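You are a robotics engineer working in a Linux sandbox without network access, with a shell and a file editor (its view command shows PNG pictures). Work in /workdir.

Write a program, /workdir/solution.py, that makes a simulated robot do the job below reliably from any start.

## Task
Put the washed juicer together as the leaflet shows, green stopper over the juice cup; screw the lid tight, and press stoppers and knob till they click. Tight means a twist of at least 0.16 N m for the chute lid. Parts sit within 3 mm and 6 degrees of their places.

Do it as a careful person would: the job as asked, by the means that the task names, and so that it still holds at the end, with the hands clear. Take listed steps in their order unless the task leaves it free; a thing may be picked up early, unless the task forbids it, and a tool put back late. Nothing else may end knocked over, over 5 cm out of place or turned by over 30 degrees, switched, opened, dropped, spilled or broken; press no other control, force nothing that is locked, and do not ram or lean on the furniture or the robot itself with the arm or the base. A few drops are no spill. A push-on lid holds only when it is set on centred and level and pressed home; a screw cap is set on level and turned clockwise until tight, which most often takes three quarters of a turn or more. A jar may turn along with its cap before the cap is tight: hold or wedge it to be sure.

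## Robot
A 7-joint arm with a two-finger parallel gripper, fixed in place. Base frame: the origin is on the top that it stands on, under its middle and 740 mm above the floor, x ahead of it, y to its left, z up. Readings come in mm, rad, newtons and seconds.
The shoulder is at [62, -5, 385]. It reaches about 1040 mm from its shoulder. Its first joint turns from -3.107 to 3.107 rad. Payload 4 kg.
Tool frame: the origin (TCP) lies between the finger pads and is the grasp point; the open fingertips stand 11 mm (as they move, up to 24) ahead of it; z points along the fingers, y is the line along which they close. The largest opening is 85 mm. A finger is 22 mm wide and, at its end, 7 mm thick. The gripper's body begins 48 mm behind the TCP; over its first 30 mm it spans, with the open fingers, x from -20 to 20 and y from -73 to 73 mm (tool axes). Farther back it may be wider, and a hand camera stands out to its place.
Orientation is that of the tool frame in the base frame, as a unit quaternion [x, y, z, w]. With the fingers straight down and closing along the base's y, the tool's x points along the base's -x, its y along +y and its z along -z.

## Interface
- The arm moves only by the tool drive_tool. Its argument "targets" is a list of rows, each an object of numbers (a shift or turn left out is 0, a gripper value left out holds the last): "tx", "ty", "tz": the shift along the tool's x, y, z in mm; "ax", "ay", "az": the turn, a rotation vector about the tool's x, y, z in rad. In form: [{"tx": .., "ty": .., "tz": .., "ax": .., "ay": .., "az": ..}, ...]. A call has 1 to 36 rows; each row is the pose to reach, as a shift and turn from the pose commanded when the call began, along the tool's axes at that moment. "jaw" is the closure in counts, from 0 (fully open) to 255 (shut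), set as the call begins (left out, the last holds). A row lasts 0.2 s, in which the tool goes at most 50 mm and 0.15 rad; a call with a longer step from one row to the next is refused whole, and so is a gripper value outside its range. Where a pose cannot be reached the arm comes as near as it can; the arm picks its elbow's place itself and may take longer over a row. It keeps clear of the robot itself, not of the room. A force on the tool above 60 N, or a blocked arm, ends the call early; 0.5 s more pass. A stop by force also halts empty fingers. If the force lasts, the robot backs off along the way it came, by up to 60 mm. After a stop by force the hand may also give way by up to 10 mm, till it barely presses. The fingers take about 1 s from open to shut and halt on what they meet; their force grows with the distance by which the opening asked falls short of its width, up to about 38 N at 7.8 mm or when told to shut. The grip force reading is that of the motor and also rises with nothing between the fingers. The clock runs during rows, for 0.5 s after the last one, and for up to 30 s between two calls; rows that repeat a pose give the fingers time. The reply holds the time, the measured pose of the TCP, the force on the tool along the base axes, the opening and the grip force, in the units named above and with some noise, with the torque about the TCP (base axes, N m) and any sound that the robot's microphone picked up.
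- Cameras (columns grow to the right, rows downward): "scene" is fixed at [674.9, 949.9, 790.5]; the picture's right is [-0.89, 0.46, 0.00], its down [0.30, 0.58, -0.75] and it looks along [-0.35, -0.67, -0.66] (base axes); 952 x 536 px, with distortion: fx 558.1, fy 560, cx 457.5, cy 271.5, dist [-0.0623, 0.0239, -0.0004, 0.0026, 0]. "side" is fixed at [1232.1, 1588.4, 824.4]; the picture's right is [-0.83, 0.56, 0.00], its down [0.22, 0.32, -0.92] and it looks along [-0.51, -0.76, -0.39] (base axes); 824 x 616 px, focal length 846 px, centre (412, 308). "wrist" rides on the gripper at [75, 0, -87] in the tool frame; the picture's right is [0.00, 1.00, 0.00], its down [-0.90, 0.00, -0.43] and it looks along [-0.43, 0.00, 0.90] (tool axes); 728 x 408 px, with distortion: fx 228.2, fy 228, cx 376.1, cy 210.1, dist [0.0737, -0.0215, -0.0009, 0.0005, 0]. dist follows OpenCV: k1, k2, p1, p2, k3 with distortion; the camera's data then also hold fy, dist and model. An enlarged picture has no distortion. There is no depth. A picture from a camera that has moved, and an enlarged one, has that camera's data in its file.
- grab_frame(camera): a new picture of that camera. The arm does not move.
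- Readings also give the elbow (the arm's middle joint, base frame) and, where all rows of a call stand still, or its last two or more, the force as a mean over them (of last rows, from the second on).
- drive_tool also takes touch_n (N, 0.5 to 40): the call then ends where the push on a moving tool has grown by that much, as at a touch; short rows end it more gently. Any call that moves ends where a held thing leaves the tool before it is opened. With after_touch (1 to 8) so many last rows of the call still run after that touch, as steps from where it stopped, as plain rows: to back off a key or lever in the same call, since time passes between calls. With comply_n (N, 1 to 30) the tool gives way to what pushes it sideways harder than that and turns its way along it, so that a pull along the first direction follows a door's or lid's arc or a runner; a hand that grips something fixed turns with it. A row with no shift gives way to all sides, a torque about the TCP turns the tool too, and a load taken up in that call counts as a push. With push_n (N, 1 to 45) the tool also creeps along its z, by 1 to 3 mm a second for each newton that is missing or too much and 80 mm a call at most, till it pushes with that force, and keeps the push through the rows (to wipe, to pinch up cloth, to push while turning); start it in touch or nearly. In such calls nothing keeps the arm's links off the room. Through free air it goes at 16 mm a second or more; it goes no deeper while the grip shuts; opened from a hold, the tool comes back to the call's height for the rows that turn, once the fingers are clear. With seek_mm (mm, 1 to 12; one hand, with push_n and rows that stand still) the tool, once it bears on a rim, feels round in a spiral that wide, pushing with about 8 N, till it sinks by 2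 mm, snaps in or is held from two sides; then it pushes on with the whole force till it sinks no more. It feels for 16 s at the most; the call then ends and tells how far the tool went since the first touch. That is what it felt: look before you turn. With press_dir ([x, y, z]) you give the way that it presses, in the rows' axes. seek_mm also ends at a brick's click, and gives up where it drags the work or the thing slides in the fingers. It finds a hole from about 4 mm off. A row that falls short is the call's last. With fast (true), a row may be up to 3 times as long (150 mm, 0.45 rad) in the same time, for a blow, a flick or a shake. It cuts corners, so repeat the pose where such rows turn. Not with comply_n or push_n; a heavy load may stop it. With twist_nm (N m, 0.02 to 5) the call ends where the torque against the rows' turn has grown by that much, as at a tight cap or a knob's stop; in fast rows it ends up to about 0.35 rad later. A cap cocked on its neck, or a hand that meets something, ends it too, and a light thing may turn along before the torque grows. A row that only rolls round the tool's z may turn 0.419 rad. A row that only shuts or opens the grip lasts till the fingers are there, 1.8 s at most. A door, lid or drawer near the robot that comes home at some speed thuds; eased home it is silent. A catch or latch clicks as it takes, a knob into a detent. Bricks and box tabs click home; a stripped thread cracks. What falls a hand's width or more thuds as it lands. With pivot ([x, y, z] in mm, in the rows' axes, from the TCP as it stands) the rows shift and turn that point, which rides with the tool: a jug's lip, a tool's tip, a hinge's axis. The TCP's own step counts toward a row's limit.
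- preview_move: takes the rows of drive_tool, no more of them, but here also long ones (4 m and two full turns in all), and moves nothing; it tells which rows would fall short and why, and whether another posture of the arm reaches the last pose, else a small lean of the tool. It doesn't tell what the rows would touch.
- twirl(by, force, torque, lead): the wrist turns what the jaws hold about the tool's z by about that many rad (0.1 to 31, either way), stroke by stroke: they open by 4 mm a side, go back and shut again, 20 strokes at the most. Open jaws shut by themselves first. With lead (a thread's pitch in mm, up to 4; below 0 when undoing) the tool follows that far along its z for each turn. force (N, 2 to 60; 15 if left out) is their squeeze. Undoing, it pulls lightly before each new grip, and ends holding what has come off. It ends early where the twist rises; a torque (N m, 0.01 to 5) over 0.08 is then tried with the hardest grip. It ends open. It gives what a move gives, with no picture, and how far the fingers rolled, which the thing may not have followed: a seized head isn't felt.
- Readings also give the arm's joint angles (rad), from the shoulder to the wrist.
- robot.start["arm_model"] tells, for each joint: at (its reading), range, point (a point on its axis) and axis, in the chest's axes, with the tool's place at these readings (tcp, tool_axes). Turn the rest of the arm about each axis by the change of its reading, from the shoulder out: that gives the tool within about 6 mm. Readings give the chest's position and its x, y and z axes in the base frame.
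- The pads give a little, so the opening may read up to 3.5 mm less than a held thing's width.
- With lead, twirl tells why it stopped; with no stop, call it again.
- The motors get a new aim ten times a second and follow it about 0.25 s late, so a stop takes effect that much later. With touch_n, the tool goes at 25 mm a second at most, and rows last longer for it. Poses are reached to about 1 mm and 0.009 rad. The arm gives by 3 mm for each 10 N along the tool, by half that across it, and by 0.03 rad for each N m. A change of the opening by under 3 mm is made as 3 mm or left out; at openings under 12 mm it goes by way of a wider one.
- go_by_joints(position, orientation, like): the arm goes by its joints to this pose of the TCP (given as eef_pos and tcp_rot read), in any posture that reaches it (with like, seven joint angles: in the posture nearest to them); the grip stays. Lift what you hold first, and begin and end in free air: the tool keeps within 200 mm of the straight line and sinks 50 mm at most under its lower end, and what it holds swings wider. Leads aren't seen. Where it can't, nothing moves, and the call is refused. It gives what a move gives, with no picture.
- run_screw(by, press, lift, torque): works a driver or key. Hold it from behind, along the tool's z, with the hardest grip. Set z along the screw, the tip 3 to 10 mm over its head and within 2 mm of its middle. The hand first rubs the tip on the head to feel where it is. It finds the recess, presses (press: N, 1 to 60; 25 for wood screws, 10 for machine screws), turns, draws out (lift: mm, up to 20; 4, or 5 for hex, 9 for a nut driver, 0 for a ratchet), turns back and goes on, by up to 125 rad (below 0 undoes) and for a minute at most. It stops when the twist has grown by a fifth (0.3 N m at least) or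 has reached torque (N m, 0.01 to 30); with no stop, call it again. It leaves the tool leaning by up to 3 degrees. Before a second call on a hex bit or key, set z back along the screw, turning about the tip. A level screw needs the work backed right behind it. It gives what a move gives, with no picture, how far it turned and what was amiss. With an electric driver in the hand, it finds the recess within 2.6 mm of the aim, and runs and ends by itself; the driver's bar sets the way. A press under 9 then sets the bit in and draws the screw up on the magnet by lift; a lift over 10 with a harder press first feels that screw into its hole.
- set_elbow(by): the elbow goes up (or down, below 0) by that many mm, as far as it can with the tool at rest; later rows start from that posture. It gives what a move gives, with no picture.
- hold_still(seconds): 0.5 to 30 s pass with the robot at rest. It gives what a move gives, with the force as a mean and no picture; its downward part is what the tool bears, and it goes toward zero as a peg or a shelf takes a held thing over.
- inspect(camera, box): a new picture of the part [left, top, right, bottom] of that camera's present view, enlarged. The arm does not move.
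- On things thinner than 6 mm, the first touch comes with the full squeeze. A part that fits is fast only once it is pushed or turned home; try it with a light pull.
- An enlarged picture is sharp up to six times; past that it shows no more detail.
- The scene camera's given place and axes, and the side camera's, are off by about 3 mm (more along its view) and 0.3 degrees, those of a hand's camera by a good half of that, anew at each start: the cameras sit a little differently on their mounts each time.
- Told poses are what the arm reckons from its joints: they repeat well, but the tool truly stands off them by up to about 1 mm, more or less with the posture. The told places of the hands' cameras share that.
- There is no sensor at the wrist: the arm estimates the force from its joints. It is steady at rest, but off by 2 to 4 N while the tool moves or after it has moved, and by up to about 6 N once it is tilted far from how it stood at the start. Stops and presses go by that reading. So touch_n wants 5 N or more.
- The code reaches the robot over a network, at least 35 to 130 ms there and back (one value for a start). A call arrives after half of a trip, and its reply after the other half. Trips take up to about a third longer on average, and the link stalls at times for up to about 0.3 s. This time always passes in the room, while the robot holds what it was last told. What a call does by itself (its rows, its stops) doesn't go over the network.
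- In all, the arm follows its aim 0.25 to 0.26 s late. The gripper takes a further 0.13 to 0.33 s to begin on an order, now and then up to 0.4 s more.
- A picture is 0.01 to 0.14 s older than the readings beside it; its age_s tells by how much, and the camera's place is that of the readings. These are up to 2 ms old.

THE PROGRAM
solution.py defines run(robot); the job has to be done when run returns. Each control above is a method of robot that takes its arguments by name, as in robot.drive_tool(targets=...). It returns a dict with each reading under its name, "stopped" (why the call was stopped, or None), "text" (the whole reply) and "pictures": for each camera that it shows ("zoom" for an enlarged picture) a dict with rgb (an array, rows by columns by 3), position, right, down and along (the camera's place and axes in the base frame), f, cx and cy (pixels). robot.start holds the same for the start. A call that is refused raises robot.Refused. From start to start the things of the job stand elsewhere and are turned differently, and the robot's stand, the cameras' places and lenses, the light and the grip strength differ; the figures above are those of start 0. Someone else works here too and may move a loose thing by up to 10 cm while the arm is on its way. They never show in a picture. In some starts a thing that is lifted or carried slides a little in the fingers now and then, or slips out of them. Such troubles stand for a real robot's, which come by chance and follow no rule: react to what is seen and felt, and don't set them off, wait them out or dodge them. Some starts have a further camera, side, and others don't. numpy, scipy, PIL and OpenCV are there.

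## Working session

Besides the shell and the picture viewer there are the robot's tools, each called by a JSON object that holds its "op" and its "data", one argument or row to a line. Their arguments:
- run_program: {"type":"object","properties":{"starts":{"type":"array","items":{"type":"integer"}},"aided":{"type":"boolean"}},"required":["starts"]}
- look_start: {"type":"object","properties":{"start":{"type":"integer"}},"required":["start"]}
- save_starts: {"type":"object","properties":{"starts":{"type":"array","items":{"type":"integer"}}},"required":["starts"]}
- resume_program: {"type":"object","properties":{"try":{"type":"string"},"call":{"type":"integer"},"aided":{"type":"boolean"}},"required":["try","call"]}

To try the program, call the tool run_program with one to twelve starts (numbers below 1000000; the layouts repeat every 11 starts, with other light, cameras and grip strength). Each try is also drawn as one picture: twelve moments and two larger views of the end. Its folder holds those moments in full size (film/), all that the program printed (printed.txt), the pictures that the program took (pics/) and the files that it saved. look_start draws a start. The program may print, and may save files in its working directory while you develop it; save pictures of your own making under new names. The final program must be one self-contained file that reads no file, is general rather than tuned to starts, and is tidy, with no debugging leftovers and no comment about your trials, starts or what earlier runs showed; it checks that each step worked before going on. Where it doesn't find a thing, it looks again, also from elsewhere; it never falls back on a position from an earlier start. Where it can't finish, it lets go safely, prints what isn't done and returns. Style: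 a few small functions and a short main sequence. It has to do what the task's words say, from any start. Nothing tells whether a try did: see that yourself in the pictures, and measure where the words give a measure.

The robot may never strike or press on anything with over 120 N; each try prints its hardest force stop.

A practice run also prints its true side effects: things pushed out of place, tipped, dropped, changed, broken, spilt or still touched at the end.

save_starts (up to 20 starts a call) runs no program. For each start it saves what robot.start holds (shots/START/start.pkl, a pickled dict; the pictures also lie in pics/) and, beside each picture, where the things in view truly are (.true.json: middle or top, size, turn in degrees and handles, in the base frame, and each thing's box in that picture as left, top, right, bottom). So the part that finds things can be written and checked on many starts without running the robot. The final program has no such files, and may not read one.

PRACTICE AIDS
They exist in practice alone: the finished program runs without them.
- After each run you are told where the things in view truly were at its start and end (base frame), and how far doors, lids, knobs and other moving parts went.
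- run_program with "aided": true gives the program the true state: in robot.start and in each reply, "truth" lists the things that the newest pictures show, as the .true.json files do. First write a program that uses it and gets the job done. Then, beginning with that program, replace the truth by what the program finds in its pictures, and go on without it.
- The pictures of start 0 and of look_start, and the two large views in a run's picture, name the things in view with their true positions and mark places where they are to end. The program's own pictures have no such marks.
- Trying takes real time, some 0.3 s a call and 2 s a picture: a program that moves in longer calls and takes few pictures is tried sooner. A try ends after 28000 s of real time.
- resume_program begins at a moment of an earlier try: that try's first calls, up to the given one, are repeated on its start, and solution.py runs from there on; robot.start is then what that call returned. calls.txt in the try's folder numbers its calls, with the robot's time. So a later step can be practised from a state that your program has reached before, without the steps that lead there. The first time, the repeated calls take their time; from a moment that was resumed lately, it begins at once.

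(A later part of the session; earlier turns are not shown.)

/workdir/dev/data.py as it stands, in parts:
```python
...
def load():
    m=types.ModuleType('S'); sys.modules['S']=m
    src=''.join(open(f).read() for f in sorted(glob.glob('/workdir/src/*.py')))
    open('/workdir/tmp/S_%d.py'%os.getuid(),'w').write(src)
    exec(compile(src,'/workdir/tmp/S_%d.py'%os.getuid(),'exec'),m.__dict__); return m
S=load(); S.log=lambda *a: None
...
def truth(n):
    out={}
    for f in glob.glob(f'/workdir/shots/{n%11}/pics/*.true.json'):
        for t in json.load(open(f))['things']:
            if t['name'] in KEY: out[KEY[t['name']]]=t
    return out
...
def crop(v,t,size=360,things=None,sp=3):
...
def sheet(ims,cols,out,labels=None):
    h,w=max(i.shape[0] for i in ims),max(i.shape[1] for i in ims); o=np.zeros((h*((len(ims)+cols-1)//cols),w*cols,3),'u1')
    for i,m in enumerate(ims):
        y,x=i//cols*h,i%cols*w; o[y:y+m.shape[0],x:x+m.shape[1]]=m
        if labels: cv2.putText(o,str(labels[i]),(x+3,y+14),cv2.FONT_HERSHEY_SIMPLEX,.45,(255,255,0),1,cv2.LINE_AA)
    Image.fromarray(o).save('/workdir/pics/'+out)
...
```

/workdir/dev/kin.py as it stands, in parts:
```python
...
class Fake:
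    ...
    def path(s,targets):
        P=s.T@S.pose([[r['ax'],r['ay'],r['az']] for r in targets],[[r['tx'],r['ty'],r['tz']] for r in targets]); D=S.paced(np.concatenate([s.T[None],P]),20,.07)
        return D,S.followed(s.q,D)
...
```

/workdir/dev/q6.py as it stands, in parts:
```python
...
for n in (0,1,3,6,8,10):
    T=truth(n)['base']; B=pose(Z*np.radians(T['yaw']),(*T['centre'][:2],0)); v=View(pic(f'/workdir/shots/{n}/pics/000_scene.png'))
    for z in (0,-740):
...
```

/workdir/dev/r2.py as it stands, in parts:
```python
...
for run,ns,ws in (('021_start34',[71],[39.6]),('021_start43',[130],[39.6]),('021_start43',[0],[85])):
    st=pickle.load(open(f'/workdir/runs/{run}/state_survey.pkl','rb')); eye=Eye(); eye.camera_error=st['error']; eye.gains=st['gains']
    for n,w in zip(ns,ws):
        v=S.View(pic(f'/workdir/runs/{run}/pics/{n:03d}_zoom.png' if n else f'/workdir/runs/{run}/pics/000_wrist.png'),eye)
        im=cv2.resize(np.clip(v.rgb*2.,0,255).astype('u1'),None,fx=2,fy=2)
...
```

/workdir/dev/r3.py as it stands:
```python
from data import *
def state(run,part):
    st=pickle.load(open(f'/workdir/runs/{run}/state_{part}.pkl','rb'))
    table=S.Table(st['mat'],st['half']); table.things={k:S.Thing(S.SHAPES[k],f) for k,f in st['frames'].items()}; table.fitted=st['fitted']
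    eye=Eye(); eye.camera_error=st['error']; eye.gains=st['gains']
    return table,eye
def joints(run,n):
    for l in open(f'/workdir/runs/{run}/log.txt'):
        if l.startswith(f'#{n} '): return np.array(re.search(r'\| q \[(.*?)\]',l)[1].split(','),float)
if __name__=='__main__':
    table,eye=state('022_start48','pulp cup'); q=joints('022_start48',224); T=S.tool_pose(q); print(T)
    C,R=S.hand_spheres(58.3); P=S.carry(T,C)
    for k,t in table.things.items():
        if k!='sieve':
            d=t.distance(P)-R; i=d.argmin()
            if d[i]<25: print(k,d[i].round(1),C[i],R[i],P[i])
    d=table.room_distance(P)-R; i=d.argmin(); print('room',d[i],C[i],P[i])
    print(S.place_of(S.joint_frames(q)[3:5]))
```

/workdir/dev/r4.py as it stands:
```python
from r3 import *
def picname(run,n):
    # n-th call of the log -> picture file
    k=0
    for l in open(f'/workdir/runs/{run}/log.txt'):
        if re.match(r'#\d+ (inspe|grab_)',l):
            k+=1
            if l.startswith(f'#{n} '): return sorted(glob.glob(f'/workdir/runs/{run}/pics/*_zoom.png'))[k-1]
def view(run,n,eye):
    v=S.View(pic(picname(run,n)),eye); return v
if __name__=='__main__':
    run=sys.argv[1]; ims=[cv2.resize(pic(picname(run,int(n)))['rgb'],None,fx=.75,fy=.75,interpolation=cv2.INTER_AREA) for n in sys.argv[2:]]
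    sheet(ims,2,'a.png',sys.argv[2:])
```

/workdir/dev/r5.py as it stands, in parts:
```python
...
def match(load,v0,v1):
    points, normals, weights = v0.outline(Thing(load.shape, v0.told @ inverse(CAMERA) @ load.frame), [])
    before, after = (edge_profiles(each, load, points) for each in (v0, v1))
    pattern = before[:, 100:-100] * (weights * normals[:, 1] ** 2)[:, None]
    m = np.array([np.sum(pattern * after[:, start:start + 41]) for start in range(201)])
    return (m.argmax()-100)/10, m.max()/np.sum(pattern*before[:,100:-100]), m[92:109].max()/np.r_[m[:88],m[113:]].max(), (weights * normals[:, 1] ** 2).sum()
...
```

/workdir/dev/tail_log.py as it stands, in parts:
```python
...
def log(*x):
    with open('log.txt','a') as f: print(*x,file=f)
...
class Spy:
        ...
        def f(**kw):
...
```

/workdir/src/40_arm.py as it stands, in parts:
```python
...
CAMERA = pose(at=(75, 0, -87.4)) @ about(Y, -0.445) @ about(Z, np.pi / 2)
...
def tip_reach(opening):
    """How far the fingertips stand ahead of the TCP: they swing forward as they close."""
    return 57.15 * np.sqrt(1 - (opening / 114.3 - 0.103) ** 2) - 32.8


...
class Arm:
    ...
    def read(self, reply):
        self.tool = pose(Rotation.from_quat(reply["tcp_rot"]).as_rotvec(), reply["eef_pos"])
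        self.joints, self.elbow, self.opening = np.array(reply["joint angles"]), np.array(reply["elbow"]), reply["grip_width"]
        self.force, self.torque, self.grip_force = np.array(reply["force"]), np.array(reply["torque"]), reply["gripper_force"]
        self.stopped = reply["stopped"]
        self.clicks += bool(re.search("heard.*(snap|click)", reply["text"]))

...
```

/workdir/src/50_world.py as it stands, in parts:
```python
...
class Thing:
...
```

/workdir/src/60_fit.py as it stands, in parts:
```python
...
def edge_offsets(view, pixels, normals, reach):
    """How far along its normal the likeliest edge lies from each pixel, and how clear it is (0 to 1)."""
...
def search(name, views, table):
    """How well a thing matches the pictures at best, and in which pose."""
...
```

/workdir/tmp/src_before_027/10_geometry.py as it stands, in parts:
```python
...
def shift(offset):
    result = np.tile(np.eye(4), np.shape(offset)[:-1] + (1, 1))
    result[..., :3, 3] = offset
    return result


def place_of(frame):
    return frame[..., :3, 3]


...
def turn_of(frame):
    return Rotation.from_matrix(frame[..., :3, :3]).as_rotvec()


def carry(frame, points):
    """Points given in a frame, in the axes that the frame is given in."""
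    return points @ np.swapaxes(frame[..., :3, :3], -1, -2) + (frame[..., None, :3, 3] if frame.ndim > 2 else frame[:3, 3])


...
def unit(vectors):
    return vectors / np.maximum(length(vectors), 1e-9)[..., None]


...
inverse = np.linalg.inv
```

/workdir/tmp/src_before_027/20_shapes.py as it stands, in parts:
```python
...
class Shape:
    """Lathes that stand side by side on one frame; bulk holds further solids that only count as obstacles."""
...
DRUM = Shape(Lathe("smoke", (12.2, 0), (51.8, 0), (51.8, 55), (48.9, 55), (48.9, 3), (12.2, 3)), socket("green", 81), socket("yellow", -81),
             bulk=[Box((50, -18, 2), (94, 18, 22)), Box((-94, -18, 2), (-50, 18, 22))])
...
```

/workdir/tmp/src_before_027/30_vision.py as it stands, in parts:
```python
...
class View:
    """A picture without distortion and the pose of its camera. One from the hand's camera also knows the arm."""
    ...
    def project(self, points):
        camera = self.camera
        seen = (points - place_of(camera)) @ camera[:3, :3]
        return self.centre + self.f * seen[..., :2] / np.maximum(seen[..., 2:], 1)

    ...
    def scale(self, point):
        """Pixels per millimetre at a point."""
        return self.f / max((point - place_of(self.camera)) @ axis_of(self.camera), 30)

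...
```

```bash
cd /workdir/dev; export OMP_NUM_THREADS=1 OPENBLAS_NUM_THREADS=1; cat > u1.py <<'EOF'
from r4 import *
for run in sorted(glob.glob('/workdir/runs/027_start*')):
    run=os.path.basename(run); n=int(run.split('start')[1])
    t0,e=state(run,'survey'); T=truth(n)
    b=t0.things['base']; 
    t1,e=state(run,'drum'); d=t1.things['drum']
    yaw=lambda f: np.degrees(np.arctan2(f[1,0],f[0,0]))
    print(run,'base',b.frame[:3,3],round(yaw(b.frame),2),'true',T['base']['centre'],T['base']['yaw'],'drum-base',S.place_of(S.inverse(b.frame)@d.frame),round(yaw(S.inverse(b.frame)@d.frame),2),'cam',S.place_of(e.camera_error),S.turn_of(e.camera_error)*1e3, e.gains)
EOF
timeout 200 python3 u1.py
```

```text
027_start60 base [352.3  147.33  12.  ] 90.04 true [352.0, 147.0, 88.0] 90.0 drum-base [  0.04  -0.4  115.7 ] 0.59 cam [ 0.64 -1.6  -0.32] [0.92 1.46 0.6 ] [0.86 0.88 0.9 ]
027_start63 base [451.45 196.31  12.  ] 89.99 true [452.0, 197.0, 88.0] 90.0 drum-base [  0.01  -0.43 115.7 ] -1.53 cam [ 0.12 -0.09 -2.27] [1.98 1.03 1.89] [1.08 1.09 1.14]
027_start66 base [300.62  95.27  12.  ] 90.0 true [302.0, 97.0, 88.0] 90.0 drum-base [  1.66  -0.28 115.7 ] 0.63 cam [-0.51 -0.02 -2.49] [1.83 4.47 1.03] [1.04 1.13 1.25]
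027_start67 base [ 297.01 -251.92   12.  ] -0.04 true [297.0, -252.0, 88.0] 0.0 drum-base [  0.16   0.25 115.7 ] 1.19 cam [0.68 1.92 0.48] [ 1.41 -1.21  3.23] [1.18 1.15 1.09]
027_start71 base [351.17 147.58  12.  ] 89.95 true [352.0, 147.0, 88.0] 90.0 drum-base [ -2.62  -0.02 115.7 ] 0.97 cam [-0.07 -0.92  0.37] [ 1.55 -2.28  0.68] [1.3  1.26 1.24]
027_start74 base [452.4  197.32  12.  ] 89.99 true [452.0, 197.0, 88.0] 90.0 drum-base [ -0.12  -0.73 115.7 ] -0.38 cam [ 0.69 -0.19 -0.49] [ 3.2  -0.62  0.52] [1.18 1.16 1.12]
027_start75 base [353.69 196.93  12.  ] 90.02 true [352.0, 197.0, 88.0] 90.0 drum-base [ -1.56  -1.53 115.7 ] -0.18 cam [-1.47 -1.06 -2.39] [-1.31  0.94  1.49] [0.98 1.03 1.09]
027_start76 base [351.96 -74.76  12.  ] 45.08 true [353.0, -74.0, 88.0] 45.0 drum-base [  0.33  -1.04 115.7 ] 1.15 cam [ 0.38 -1.36  0.47] [ 2.13  1.11 -0.63] [1.16 1.26 1.41]
027_start80 base [352.19 248.05  12.  ] 89.98 true [352.0, 247.0, 88.0] 90.0 drum-base [  0.05  -1.07 115.7 ] -1.14 cam [-0.24 -0.79 -0.38] [ 3.14 -2.16 -1.56] [0.96 1.06 1.13]Traceback (most recent call last):
  File "/workdir/dev/u1.py", line 8, in <module>
    print(run,'base',b.frame[:3,3],round(yaw(b.frame),2),'true',T['base']['centre'],T['base']['yaw'],'drum-base',S.place_of(S.inverse(b.frame)@d.frame),round(yaw(S.inverse(b.frame)@d.frame),2),'cam',S.place_of(e.camera_error),S.turn_of(e.camera_error)*1e3, e.gains)
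                                                                ~^^^^^^^^
KeyError: 'base'
```

```bash
cd /workdir; for s in 66 71; do echo == $s; awk '/===== drum/{p=1} /===== seal/{p=0} p' runs/027_start$s/log.txt | grep -E "^#[0-9]+ inspe|^(=====|aim|measured|study|down|pressed|held|before)" | cut -c1-130 | sed 's/box=[^]]*]//' | head -64; done
```

```text
== 66
===== drum
#228 inspe   TRUE [198.0, -204.0, 40.0] tilt 0 yaw -97.0
#230 inspe   TRUE [198.0, -204.0, 40.0] tilt 0 yaw -97.0
study drum [0.66] [ 198.22 -204.8    38.21] [0. 0. 1.]
#232 inspe   TRUE [198.0, -204.0, 40.0] tilt 0 yaw -97.0
#233 inspe   TRUE [198.0, -204.0, 40.0] tilt 0 yaw -97.0
before drum 0.62 0.69 [ 0. -1.  0.] [ 198.22 -204.8    39.73] [0. 0. 1.]
#241 inspe   TRUE [198.0, -205.0, 40.0] tilt 0 yaw -96.0 true-believed in tool [ 0.19 -0.11 -0.27] tilt 0.
held drum correction [-0.3  -1.43  0.03]
#245 inspe   TRUE [301.0, 95.0, 194.0] tilt 0 yaw 90.0 true-believed in tool [0.82 0.26 0.27] tilt 0.0
aim base [-0.    1.64 -0.05]
#246 inspe   TRUE [301.0, 95.0, 194.0] tilt 0 yaw 90.0 true-believed in tool [0.82 0.26 0.27] tilt 0.0
down off [-0.27  0.35 -0.52]
#252 inspe   TRUE [302.0, 98.0, 155.0] tilt 0 yaw 91.0
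#254 inspe   TRUE [302.0, 98.0, 155.0] tilt 0 yaw 91.0
study drum [0.53] [300.87  96.94 155.28] [-0.01 -0.    1.  ]
measured drum [0.4  0.42 0.38 0.41] [ 0.69  0.07 -1.05] [0.14 0.04 0.57] tilt 0.1
===== yellow stopper
#256 inspe   TRUE [425.0, 136.0, 21.0] tilt 90 yaw -162.0
#258 inspe   TRUE [425.0, 136.0, 21.0] tilt 90 yaw -162.0
#261 inspe   TRUE [425.0, 136.0, 21.0] tilt 90 yaw -162.0
study yellow stopper [0.45] [425.31 136.31  21.73] [-0.3   0.95  0.01]
#263 inspe   TRUE [425.0, 136.0, 21.0] tilt 90 yaw -162.0
#264 inspe   TRUE [425.0, 136.0, 21.0] tilt 90 yaw -162.0
before yellow stopper 0.41 0.5 [1. 0. 0.] [425.31 136.31  20.99] [-0.3   0.95  0.01]
#271 inspe   TRUE [426.0, 136.0, 22.0] tilt 90 yaw -162.0 true-believed in tool [ 0.23 -0.25 -1.03] tilt 8
held yellow stopper correction [-0.31 -1.32  0.02]
#274 inspe   TRUE [303.0, 15.0, 199.0] tilt 1 yaw -110.0 true-believed in tool [ 0.36 -0.25 -0.35] tilt 0.2
aim drum [ 1.85  0.07 -0.22]
#275 inspe   TRUE [303.0, 15.0, 199.0] tilt 1 yaw -110.0 true-believed in tool [ 0.36 -0.25 -0.35] tilt 0.
down off [-0.25 -0.12  1.8 ]
#281 inspe   TRUE [303.0, 15.0, 164.0] tilt 0 yaw -109.0
#283 inspe   TRUE [303.0, 15.0, 164.0] tilt 0 yaw -109.0
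study yellow stopper [0.6] [304.16  15.5  163.7 ] [0. 0. 1.]
measured yellow stopper [0.53 0.52 0.54 0.53] [-0.34 -2.41 -0.38] [-0.23 -0.08 -0.  ] tilt 0.2
#286 inspe   TRUE [303.0, 15.0, 164.0] tilt 0 yaw -109.0
aim yellow stopper [-0.96  0.56  0.08]
pressed yellow stopper 1 [ 0.   1.2 45.8] [ 0.95 -0.7  -2.65]
===== green stopper
#300 inspe   TRUE [378.0, -128.0, 21.0] tilt 90 yaw 99.0
#303 inspe   TRUE [378.0, -128.0, 21.0] tilt 90 yaw 99.0
#305 inspe   TRUE [378.0, -128.0, 21.0] tilt 90 yaw 99.0
study green stopper [0.57] [ 378.54 -128.04   23.16] [0.99 0.17 0.01]
#307 inspe   TRUE [378.0, -128.0, 21.0] tilt 90 yaw 99.0
#308 inspe   TRUE [378.0, -128.0, 21.0] tilt 90 yaw 99.0
before green stopper 0.47 0.57 [-1.  0.  0.] [ 378.54 -128.04   20.99] [0.99 0.17 0.01]
#314 inspe   TRUE [378.0, -128.0, 21.0] tilt 90 yaw 99.0 true-believed in tool [-0.31  0.12  0.2 ] tilt 90
held green stopper correction [-1.28 -0.72  0.15]
#319 inspe   TRUE [330.0, -228.0, 21.0] tilt 90 yaw -1.0
#321 inspe   TRUE [330.0, -228.0, 21.0] tilt 90 yaw -1.0
#326 inspe   TRUE [330.0, -228.0, 21.0] tilt 90 yaw -1.0
#328 inspe   TRUE [330.0, -228.0, 21.0] tilt 90 yaw -1.0
#330 inspe   TRUE [330.0, -228.0, 21.0] tilt 90 yaw -1.0
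#332 inspe   TRUE [330.0, -228.0, 21.0] tilt 90 yaw -1.0
#334 inspe   TRUE [330.0, -228.0, 21.0] tilt 90 yaw -1.0
#336 inspe   TRUE [330.0, -228.0, 21.0] tilt 90 yaw -1.0
#339 inspe   TRUE [330.0, -228.0, 21.0] tilt 90 yaw -1.0
#341 inspe   TRUE [330.0, -228.0, 21.0] tilt 90 yaw -1.0
#344 inspe   TRUE [330.0, -228.0, 21.0] tilt 90 yaw -1.0
#346 inspe   TRUE [330.0, -228.0, 21.0] tilt 90 yaw -1.0
#349 inspe   TRUE [330.0, -228.0, 21.0] tilt 90 yaw -1.0
#351 inspe   TRUE [330.0, -228.0, 21.0] tilt 90 yaw -1.0
study green stopper [0.6] [ 328.9  -229.45   22.06] [-0.02 -1.   -0.02]
#353 inspe   TRUE [330.0, -228.0, 21.0] tilt 90 yaw -1.0
== 71
===== drum
#187 inspe   TRUE [276.0, -167.0, 40.0] tilt 0 yaw 99.0
#189 inspe   TRUE [276.0, -167.0, 40.0] tilt 0 yaw 99.0
study drum [0.7] [ 275.47 -166.65   40.91] [ 0. -0.  1.]
#193 inspe   TRUE [276.0, -167.0, 40.0] tilt 0 yaw 99.0
#194 inspe   TRUE [276.0, -167.0, 40.0] tilt 0 yaw 99.0
before drum 0.49 0.71 [ 0. -2.  0.] [ 275.47 -166.65   39.63] [ 0. -0.  1.]
#201 inspe   TRUE [275.0, -167.0, 40.0] tilt 0 yaw 100.0 true-believed in tool [-0.12 -0.48 -0.37] tilt 0.1
held drum correction [-0.64  1.2   0.08]
#204 inspe   TRUE [351.0, 148.0, 195.0] tilt 0 yaw 91.0 true-believed in tool [ 0.69 -0.17 -0.23] tilt 0.2
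aim base [-0.15 -1.91 -0.03]
#205 inspe   TRUE [351.0, 148.0, 195.0] tilt 0 yaw 91.0 true-believed in tool [ 0.69 -0.17 -0.23] tilt 0.2
down off [ 0.7  -0.03 -0.66]
#211 inspe   TRUE [352.0, 146.0, 155.0] tilt 0 yaw 91.0
#213 inspe   TRUE [352.0, 146.0, 155.0] tilt 0 yaw 91.0
study drum [0.57] [352.32 144.61 156.17] [0.04 0.01 1.  ]
measured drum [0.43 0.4  0.35 0.45] [-2.47 -0.66  0.65] [-0.32 -0.11  0.65] tilt 0.3
===== yellow stopper
#215 inspe   TRUE [483.0, 218.0, 21.0] tilt 90 yaw -142.0
#219 inspe   TRUE [483.0, 218.0, 21.0] tilt 90 yaw -142.0
#221 inspe   TRUE [483.0, 218.0, 21.0] tilt 90 yaw -142.0
study yellow stopper [0.59] [482.27 216.99  23.53] [-0.59  0.8  -0.13]
#223 inspe   TRUE [483.0, 218.0, 21.0] tilt 90 yaw -142.0
#224 inspe   TRUE [483.0, 218.0, 21.0] tilt 90 yaw -142.0
before yellow stopper 0.53 0.53 [0. 0. 0.] [482.27 216.99  22.45] [-0.59  0.8  -0.13]
#230 inspe   TRUE [482.0, 218.0, 21.0] tilt 90 yaw -142.0 true-believed in tool [-1.15 -0.27  0.22] tilt 9
held yellow stopper correction [-1.09  1.08 -0.06]
#233 inspe   TRUE [352.0, 65.0, 200.0] tilt 1 yaw -101.0 true-believed in tool [0.14 0.05 1.03] tilt 0.1
aim drum [-0.14  0.07  0.05]
#234 inspe   TRUE [352.0, 65.0, 201.0] tilt 1 yaw -101.0 true-believed in tool [-0.86  0.05  1.03] tilt 0.
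down off [0.46 0.33 1.25]
#240 inspe   TRUE [353.0, 65.0, 164.0] tilt 0 yaw -102.0
#242 inspe   TRUE [353.0, 65.0, 164.0] tilt 0 yaw -102.0
study yellow stopper [0.59] [353.71  63.47 164.9 ] [0.01 0.01 1.  ]
measured yellow stopper [0.51 0.5  0.49 0.52] [-0.52 -1.13  1.28] [0.37 0.17 0.  ] tilt 0.4
#245 inspe   TRUE [353.0, 65.0, 164.0] tilt 0 yaw -102.0
aim yellow stopper [-0.67  0.25 -0.  ]
pressed yellow stopper 1 [-3.1 -3.2 38.5] [ 0.54 -0.17 -3.65]
===== green stopper
#258 inspe   TRUE [549.0, -162.0, 21.0] tilt 90 yaw 139.0
#260 inspe   TRUE [549.0, -162.0, 21.0] tilt 90 yaw 139.0
#263 inspe   TRUE [549.0, -162.0, 21.0] tilt 90 yaw 139.0
study green stopper [0.64] [ 550.   -162.6    22.58] [-0.65 -0.76 -0.05]
#265 inspe   TRUE [549.0, -162.0, 21.0] tilt 90 yaw 139.0
#266 inspe   TRUE [549.0, -162.0, 21.0] tilt 90 yaw 139.0
before green stopper 0.48 0.61 [-1.  2.  0.] [ 550.   -162.6    21.55] [-0.65 -0.76 -0.05]
#275 inspe   TRUE [550.0, -163.0, 21.0] tilt 90 yaw 134.0 true-believed in tool [-0.08 -0.46  0.01] tilt 8
held green stopper correction [-1.06  0.08  0.1 ]
#278 inspe   TRUE [349.0, 226.0, 199.0] tilt 1 yaw 114.0 true-believed in tool [ 1.    0.13 -0.09] tilt 0.
aim drum [ 0.49 -0.07  0.  ]
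#279 inspe   TRUE [349.0, 226.0, 199.0] tilt 1 yaw 114.0 true-believed in tool [ 1.    0.13 -0.09] tilt 0.
down off [-0.55  1.48 10.23]
down off [-0.25  0.28  9.43]
down off [0.25 1.88 2.73]
#290 inspe   TRUE [348.0, 235.0, 102.0] tilt 17 yaw 166.0
#292 inspe   TRUE [348.0, 235.0, 102.0] tilt 17 yaw 166.0
study green stopper [0.47] [352.8  226.98 163.7 ] [ 0. -0.  1.]
measured green stopper [0.3  0.27 0.26 0.35] [ 0.35 -0.43  0.42] [-0.08 -0.12  0.  ] tilt 0.1
#295 inspe   TRUE [348.0, 235.0, 102.0] tilt 17 yaw 166.0
aim green stopper [-0.03 -0.41 -0.03]
pressed green stopper 0 [ -4.9 -10.1  43.9] [ -1.18  -1.91 -10.15]
#313 inspe   TRUE [348.0, 235.0, 102.0] tilt 17 yaw 166.0
aim green stopper [-0.03 -0.33 -0.03]
pressed green stopper 0 [ -5.6 -10.6  41.5] [-1.13 -1.57 -9.68]
```

```bash
cd /workdir/dev; export OMP_NUM_THREADS=1 OPENBLAS_NUM_THREADS=1; cat > u2.py <<'EOF'
from r4 import *
for run in sorted(glob.glob('/workdir/runs/02[67]_start*')):
    L=open(run+'/log.txt').read()
    h=np.array([np.array(m[1].split(),float) for m in re.finditer(r'^held (?:knob|brush|\w+ cup|\w+ stopper|seal|auger|pusher|lid|sieve|strainer) correction \[(.*?)\]',L,re.M)])
    t0,e=state(os.path.basename(run),'survey')
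    at=S.carry(S.CAMERA@e.camera_error@S.inverse(S.CAMERA),S.Z*10)-S.Z*10
    print(run[-11:],len(h),'median',np.median(h,0),'mad',np.median(abs(h-np.median(h,0)),0),'calibration moves TCP by',at,'gain',e.gains[1].round(2))
EOF
timeout 200 python3 u2.py; python3 - <<'EOF'
import sys; sys.path.insert(0,'/workdir/dev')
from data import *
ims=[cv2.resize(np.array(Image.open(f'/workdir/shots/{n}/pics/'+sorted(os.listdir(f'/workdir/shots/{n}/pics'))[[x.endswith('wrist.png') for x in sorted(os.listdir(f'/workdir/shots/{n}/pics'))].index(True)]).convert('RGB')),None,fx=1,fy=1) for n in (0,1,2,3)]
sheet(ims,2,'a.png')
EOF
ls /workdir/shots
```

```text
026_start65 15 median [0.12 0.35 0.  ] mad [0.14 0.23 0.06] calibration moves TCP by [-0.43 -0.25  1.71] gain 0.69
026_start66 0 median nan mad nan calibration moves TCP by [ 1.29  0.05 -2.08] gain 1.12
026_start67 14 median [0.2  0.24 0.01] mad [0.17 0.3  0.03] calibration moves TCP by [-1.77  0.44 -0.3 ] gain 1.13
026_start68 12 median [ 0.02 -0.45  0.01] mad [0.09 0.41 0.01] calibration moves TCP by [-0.13 -0.12 -0.87] gain 1.09
026_start71 1 median [-0.61  0.04 -0.04] mad [0. 0. 0.] calibration moves TCP by [ 0.64 -0.88  1.08] gain 1.26
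026_start73 15 median [-0.01 -0.02  0.  ] mad [0.1  0.13 0.02] calibration moves TCP by [-1.67 -1.4   3.52] gain 1.14
026_start74 15 median [ 0.13 -0.77  0.02] mad [0.11 0.24 0.02] calibration moves TCP by [ 0.7   0.5  -0.08] gain 1.16
026_start75 6 median [ 0.05 -0.3  -0.01] mad [0.46 0.14 0.02] calibration moves TCP by [ 1.81 -1.56 -1.79] gain 1.02
027_start60 15 median [-0.1   0.39 -0.01] mad [0.17 0.24 0.02] calibration moves TCP by [1.67 0.8  0.47] gain 0.88
027_start63 16 median [-0.21 -0.83  0.01] mad [0.28 0.21 0.04] calibration moves TCP by [ 1.25  0.19 -1.86] gain 1.09
027_start66 15 median [-0.04 -0.98  0.02] mad [0.14 0.26 0.04] calibration moves TCP by [ 1.27 -0.   -2.1 ] gain 1.13
027_start67 17 median [0.04 0.01 0.02] mad [0.21 0.24 0.03] calibration moves TCP by [-1.8   0.45 -0.29] gain 1.15
027_start71 7 median [-0.24  0.82  0.  ] mad [0.32 0.26 0.03] calibration moves TCP by [ 0.82 -0.36  0.85] gain 1.26
027_start74 13 median [ 0.2  -0.32  0.01] mad [0.1  0.34 0.05] calibration moves TCP by [ 0.7   0.6  -0.12] gain 1.16
027_start75 13 median [-0.14  0.   -0.01] mad [0.25 0.22 0.06] calibration moves TCP by [ 1.86 -1.39 -1.79] gain 1.03
027_start76 16 median [0.   0.16 0.01] mad [0.21 0.2  0.04] calibration moves TCP by [1.24 0.53 1.17] gain 1.26
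027_start80 14 median [ 0.16 -0.42  0.03] mad [0.18 0.29 0.03] calibration moves TCP by [ 1.18 -0.46  0.23] gain 1.06
027_start81 13 median [-0.05  0.01  0.01] mad [0.13 0.23 0.02] calibration moves TCP by [ 1.77  0.28 -1.12] gain 1.24
0
1
10
2
3
4
5
6
7
8
9
numpy/_core/fromnumeric.py:3860: RuntimeWarning: Mean of empty slice.
  return _methods._mean(a, axis=axis, dtype=dtype,
numpy/_core/_methods.py:144: RuntimeWarning: invalid value encountered in scalar divide
  ret = ret.dtype.type(ret / rcount)
```

View /workdir/pics/a.png

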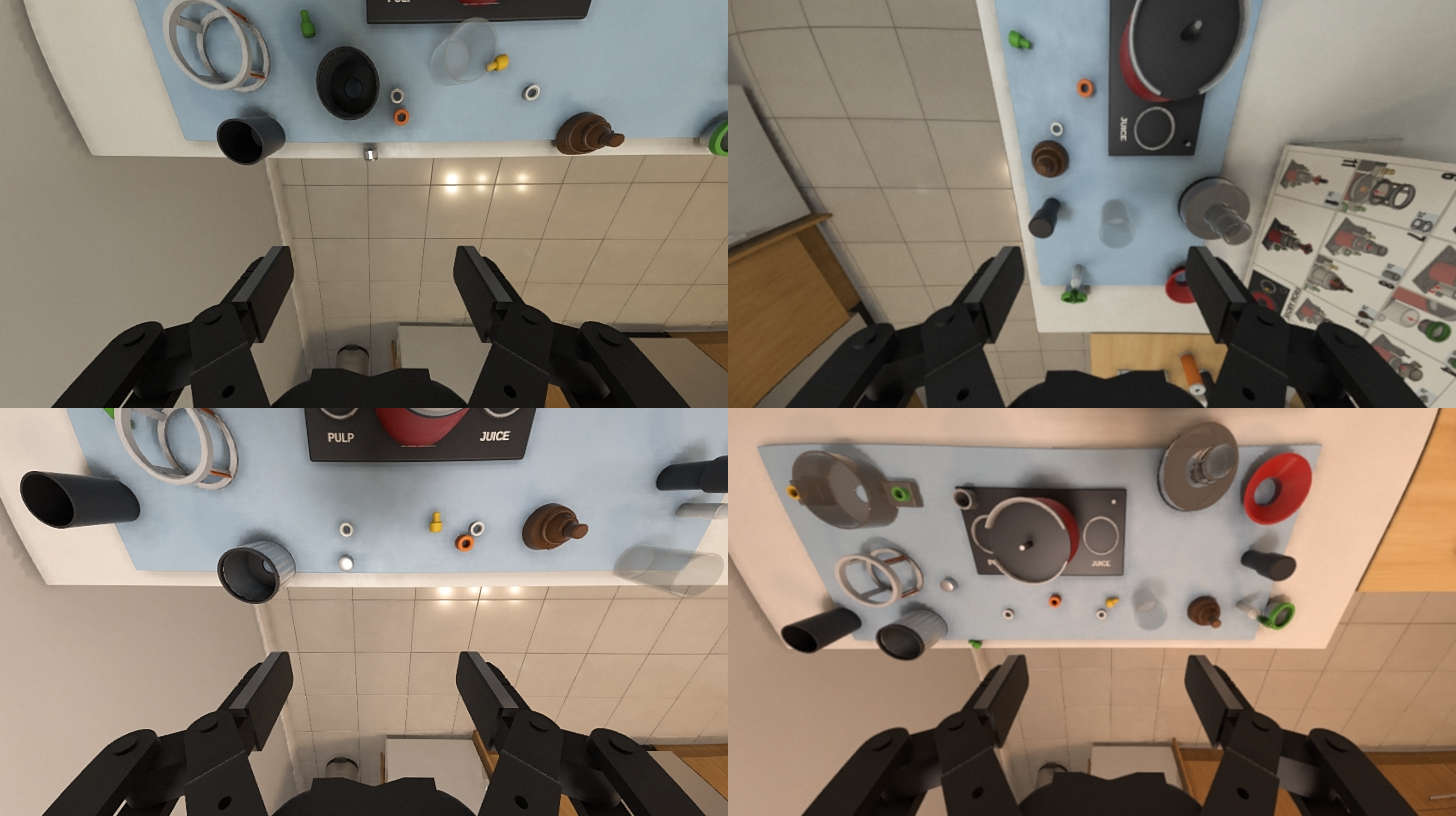

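```bash
cd /workdir/dev; export OMP_NUM_THREADS=1 OPENBLAS_NUM_THREADS=1; cat > u3.py <<'EOF'
from r4 import *
def aims(run,part):
    out=[]; on=False; last=None; w=85
    for l in open(f'/workdir/runs/{run}/log.txt'):
        if l.startswith('====='): on=l[6:].strip()==part
        m=re.match(r'#(\d+) inspe',l)
        if m: last=int(m[1])
        m=re.search(r'\| w ([\d.]+)',l)
        if m: w=float(m[1])
        if on and l.startswith('aim drum'): out.append((last,w))
    return out
if __name__=='__main__':
    ims=[];lab=[]
    for run in sorted(glob.glob('/workdir/runs/027_start*')):
        run=os.path.basename(run)
        for part,prev,k in (('yellow stopper','drum',2),('green stopper','yellow stopper',1)):
            table,eye=state(run,prev)
            n,w=aims(run,part)[-1]; eye.opening=w
            v=view(run,n,eye); d=table.things['drum']
            sock=S.Thing(S.Shape(S.DRUM.lathes[k]),d.frame)
            big=S.Thing(S.SEAL,d.frame@S.shift(S.DRUM.lathes[k].at+S.Z*30))
            im=crop(v,S.Thing(S.HOPPER,d.frame@S.shift(S.DRUM.lathes[k].at+S.Z*25)),300,[sock])
            ims.append(im); lab.append(run[-2:]+part[:3])
    sheet(ims,5,'a.png',lab)
EOF
timeout 200 python3 u3.py
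```

```text
(no output)
```

View /workdir/pics/a.png

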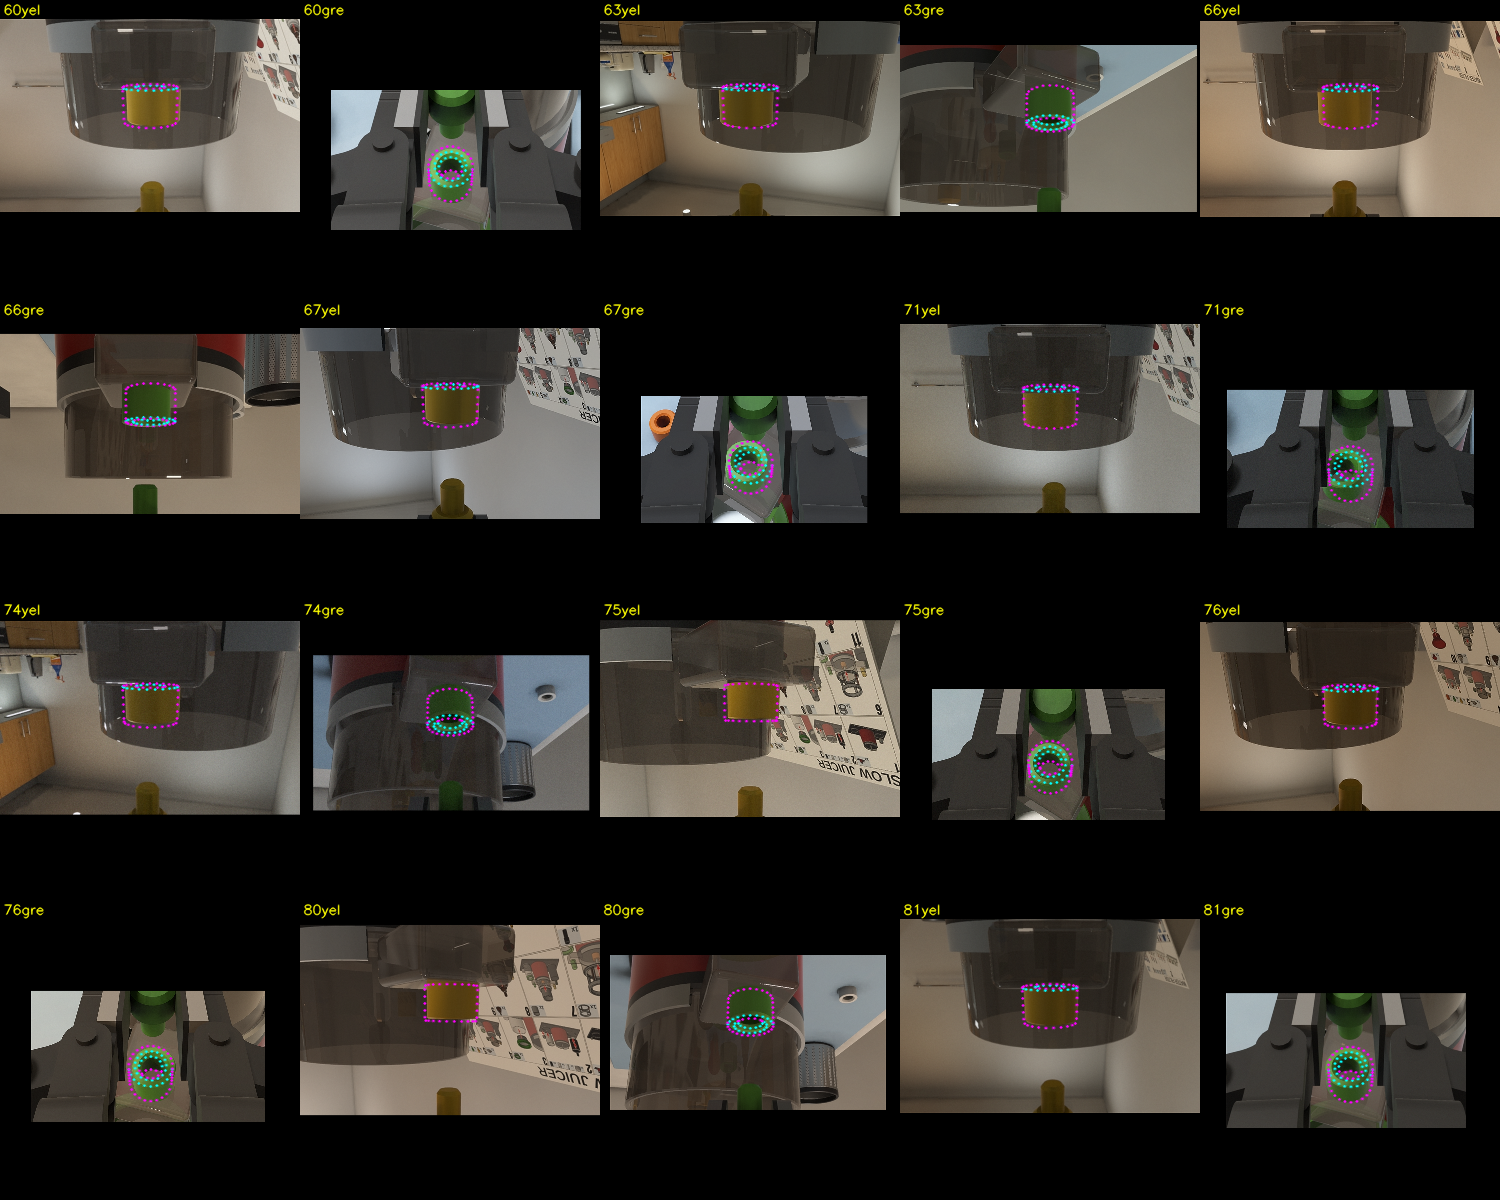

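```bash
cd /workdir/dev; export OMP_NUM_THREADS=1 OPENBLAS_NUM_THREADS=1; ls ../runs/027_start60/pics | head -5; ls ../shots/0/pics; cat > u4.py <<'EOF'
from r4 import *
eye=Eye()
ims=[]
for n in (0,3):
    v=S.View(pic(glob.glob(f'/workdir/shots/{n}/pics/*wrist.png')[0]),eye)
    k=5; x0,y0=230,230
    im=cv2.resize(v.rgb[y0:y0+120,x0:x0+290],None,fx=k,fy=k,interpolation=cv2.INTER_CUBIC)
    im=np.uint8(255*(im/255.)**0.6)
    tool=v.told@S.inverse(S.CAMERA); tip=S.tip_reach(85)
    for s in (1,-1):
        for x,y,z in [(x,y,z) for x in (-11,11) for y in (42.5,49.5) for z in (tip,tip-37.5)]:
            p=(v.project(S.carry(tool,np.array([x,s*y,z])))-[x0,y0]+.5)*k-.5
            cv2.circle(im,tuple(int(round(a)) for a in p),3,(255,0,255),-1)
    ims.append(im)
print(tip)
sheet(ims,1,'a.png')
EOF
timeout 200 python3 u4.py
```

```text
000_scene.json
000_scene.png
000_side.json
000_side.png
000_wrist.json
000_scene.json
000_scene.png
000_scene.true.json
000_side.json
000_side.png
000_side.true.json
000_wrist.json
000_wrist.png
000_wrist.true.json
11.0813224093976
```

View /workdir/pics/a.png

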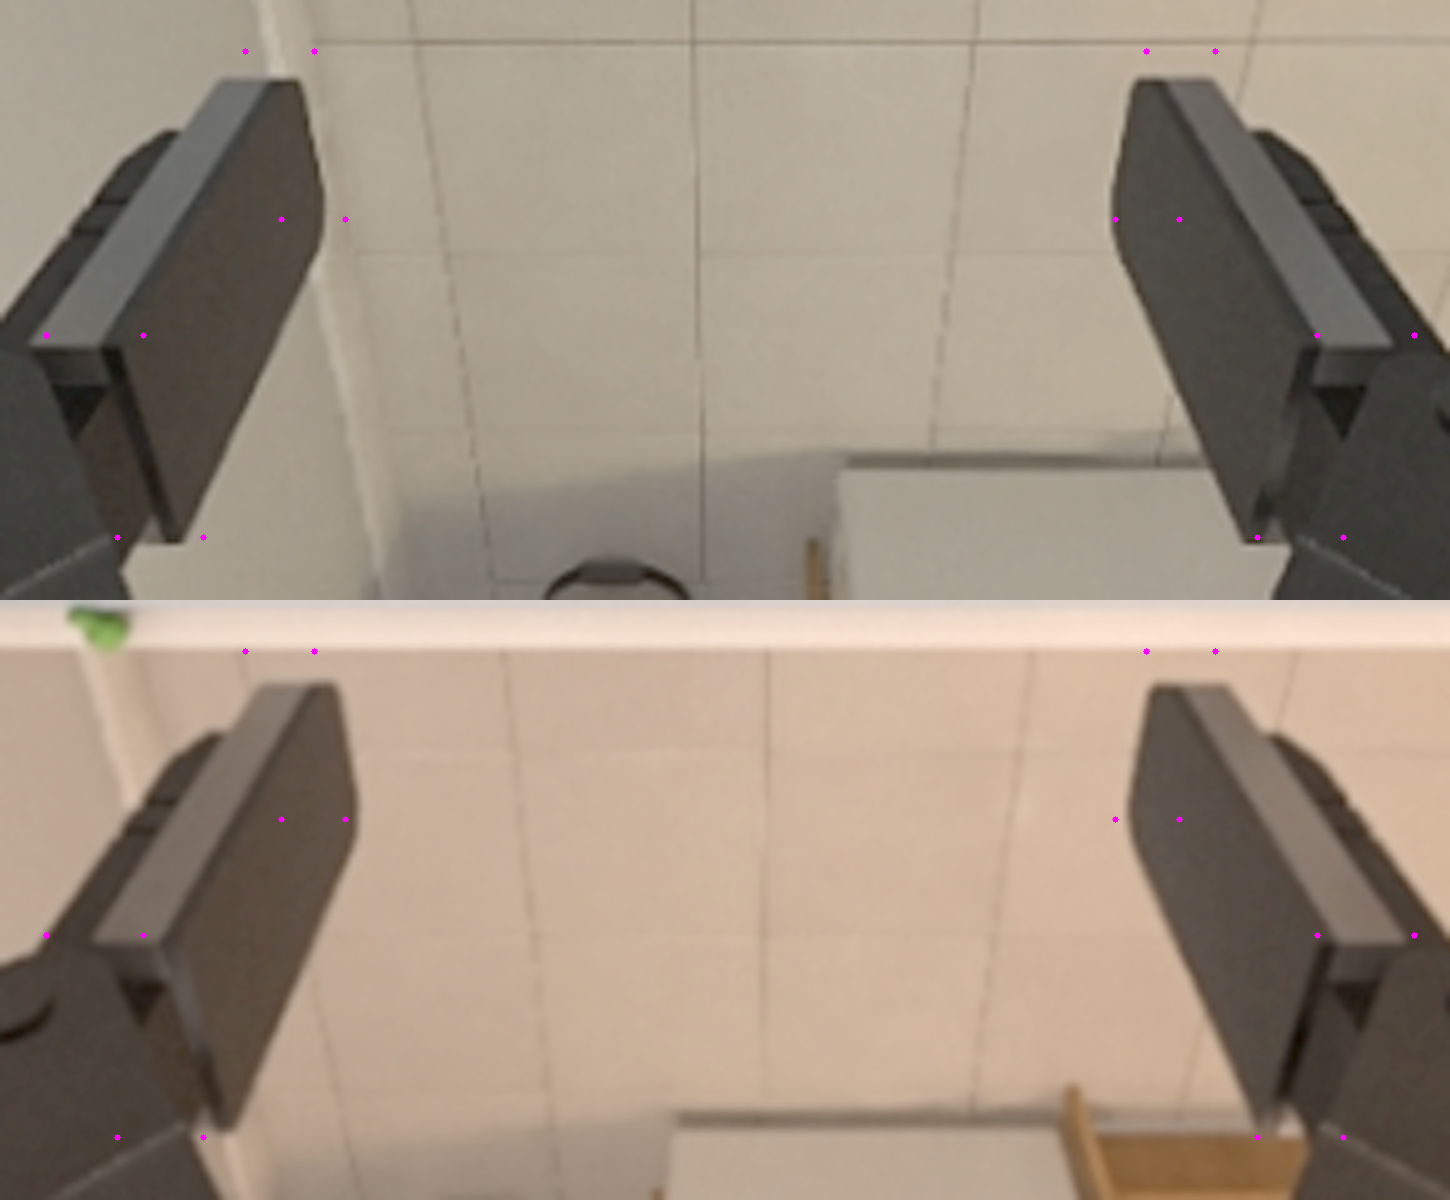

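```bash
cd /workdir/dev; export OMP_NUM_THREADS=1 OPENBLAS_NUM_THREADS=1; cat > u5.py <<'EOF'
from r4 import *
from scipy.optimize import least_squares
def segs(g):
    z1,z2,x3,y=g
    s=np.array([[(10,y+1,z1),(10,y+5.5,z1)],[(-4,y,z2),(6,y,z2)],[(x3,y,0),(x3,y,-22)]],float)
    return np.concatenate([s,s*[1,-1,1]])
def fit(v,g,reachs=(4,3,2,1,.7,.5,.5),verbose=False):
    tool=v.told@S.inverse(S.CAMERA); sg=segs(g); t=np.linspace(0,1,8)[:,None,None]
    P=S.carry(tool,(sg[:,0]*(1-t)+sg[:,1]*t).reshape(-1,3)); D=np.tile(S.unit(sg[:,1]-sg[:,0]),(8,1))@tool[:3,:3].T
    d=np.zeros(3)
    for r in reachs:
        Q=P+tool[:3,:3]@d; px=v.project(Q); N=S.unit(v.project(Q+D)-px)[:,::-1]*[1,-1]
        off,cl=S.edge_offsets(v,px,N,max(1,r*v.scale(Q[0])))
        J=np.stack([np.sum((v.project(Q+tool[:3,k]*.1)-px)*N,1)*10 for k in range(3)],1)
        w=np.sqrt(cl/(1+(2*off/max(1,r*v.scale(Q[0])))**2))
        d+=np.linalg.solve((J*w[:,None]).T@(J*w[:,None])+1e-2*np.eye(3),(J*w[:,None]).T@(off*w))
    return d,np.median(off.reshape(8,6),0)/v.scale(Q[0])
if __name__=='__main__':
    data=[];seen=set()
    for run in sorted(glob.glob('/workdir/runs/02[2-7]_start*'))[::-1]:
        if not os.path.exists(run+'/state_survey.pkl') or run[-2:] in seen: continue
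        seen.add(run[-2:])
        st=pickle.load(open(run+'/state_survey.pkl','rb')); e=Eye(); e.camera_error=st['error']; e.gains=st['gains']
        L=open(run+'/log.txt').read()
        h=np.array([np.array(m[1].split(),float) for m in re.finditer(r'^held (?:knob|brush|\w+ cup|\w+ stopper|seal|auger|pusher|lid|sieve|strainer) correction \[(.*?)\]',L,re.M)])
        data.append((run[-11:],S.View(pic(run+'/pics/000_wrist.png'),e),np.median(h,0) if len(h)>5 else np.full(3,np.nan)))
    g=np.array([7,9.5,-11,42.5])
    for it in range(1):
        R=[]
        for name,v,h in data:
            d,res=fit(v,g); R.append(np.r_[d,res]); print(name,'fingers seen off by',d,'held',h,'res',res)
        R=np.array(R); print('mean',R.mean(0),'sd',R.std(0))
EOF
timeout 200 python3 u5.py
```

```text
027_start81 fingers seen off by [0.32 0.01 1.39] held [-0.05  0.01  0.01] res [-0.1  -0.01 -0.01 -0.08 -0.04 -0.07]
027_start80 fingers seen off by [ 0.49 -0.23  1.75] held [ 0.16 -0.42  0.03] res [-0.02 -0.01 -0.   -0.03 -0.03 -0.05]
027_start76 fingers seen off by [0.38 0.3  1.56] held [0.   0.16 0.01] res [0.08 0.02 0.01 0.04 0.04 0.04]
027_start75 fingers seen off by [ 0.47 -0.13  1.95] held [-0.14  0.   -0.01] res [-0.   -0.02 -0.03 -0.07  0.02 -0.01]
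027_start74 fingers seen off by [ 0.7  -0.22  1.08] held [ 0.2  -0.32  0.01] res [ 0.01 -0.   -0.   -0.26 -0.1  -0.06]
027_start71 fingers seen off by [-0.52  1.04  1.5 ] held [-0.24  0.82  0.  ] res [-0.03  0.03  0.04 -0.01  0.01 -0.  ]
027_start67 fingers seen off by [0.32 0.   1.5 ] held [0.04 0.01 0.02] res [ 0.13 -0.08 -0.09  0.01  0.    0.  ]
027_start66 fingers seen off by [-0.3  -1.4   1.36] held [-0.04 -0.98  0.02] res [-0.01 -0.07 -0.07 -0.12 -0.    0.  ]
027_start63 fingers seen off by [-0.12 -0.85  1.05] held [-0.21 -0.83  0.01] res [ 0.06 -0.03 -0.03  0.04  0.01  0.01]
027_start60 fingers seen off by [0.24 0.39 1.77] held [-0.1   0.39 -0.01] res [ 0.16  0.01 -0.01  0.08  0.03  0.03]
026_start73 fingers seen off by [ 0.27 -0.2   1.1 ] held [-0.01 -0.02  0.  ] res [-0.   -0.03 -0.02 -0.01 -0.03 -0.01]
026_start68 fingers seen off by [ 0.31 -0.41  1.71] held [ 0.02 -0.45  0.01] res [ 0.02  0.03  0.07  0.07 -0.02 -0.08]
026_start65 fingers seen off by [0.53 0.21 1.38] held [0.12 0.35 0.  ] res [ 0.02  0.   -0.03 -0.01 -0.    0.01]
023_start61 fingers seen off by [ 0.23 -0.11  1.4 ] held [0.18 0.   0.06] res [-0.   -0.05 -0.02 -0.03  0.01  0.02]
023_start59 fingers seen off by [0.49 0.21 1.27] held [-0.42  0.3   0.  ] res [-0.11 -0.14 -0.08 -0.16 -0.08 -0.06]
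023_start58 fingers seen off by [ 0.31 -0.19  1.51] held [ 0.01 -0.38  0.01] res [ 0.09  0.    0.01  0.04 -0.   -0.02]
022_start53 fingers seen off by [ 0.47 -0.11  1.43] held [ 0.05 -0.17  0.02] res [ 0.07 -0.02 -0.01  0.02 -0.01 -0.  ]
022_start51 fingers seen off by [0.57 0.14 1.97] held [ 0.08 -0.01  0.01] res [-0.05 -0.01 -0.01 -0.02 -0.01 -0.02]
022_start48 fingers seen off by [0.77 0.22 1.53] held [-0.13  0.28  0.01] res [-0.02 -0.02 -0.04 -0.03 -0.03 -0.03]
022_start47 fingers seen off by [0.52 0.19 1.39] held [0.   0.03 0.02] res [0.53 0.03 0.04 0.06 0.08 0.1 ]
022_start45 fingers seen off by [ 0.54 -0.64  1.54] held [ 0.27 -0.39  0.04] res [-0.16  0.18  0.09 -0.09  0.06  0.04]
022_start13 fingers seen off by [ 0.5  -0.1   1.48] held [ 0.   -0.08  0.01] res [0.11 0.05 0.04 0.16 0.02 0.01]
mean [ 0.34 -0.08  1.48  0.03 -0.01 -0.01 -0.02 -0.   -0.01] sd [0.3  0.47 0.24 0.13 0.06 0.04 0.09 0.04 0.04]
```

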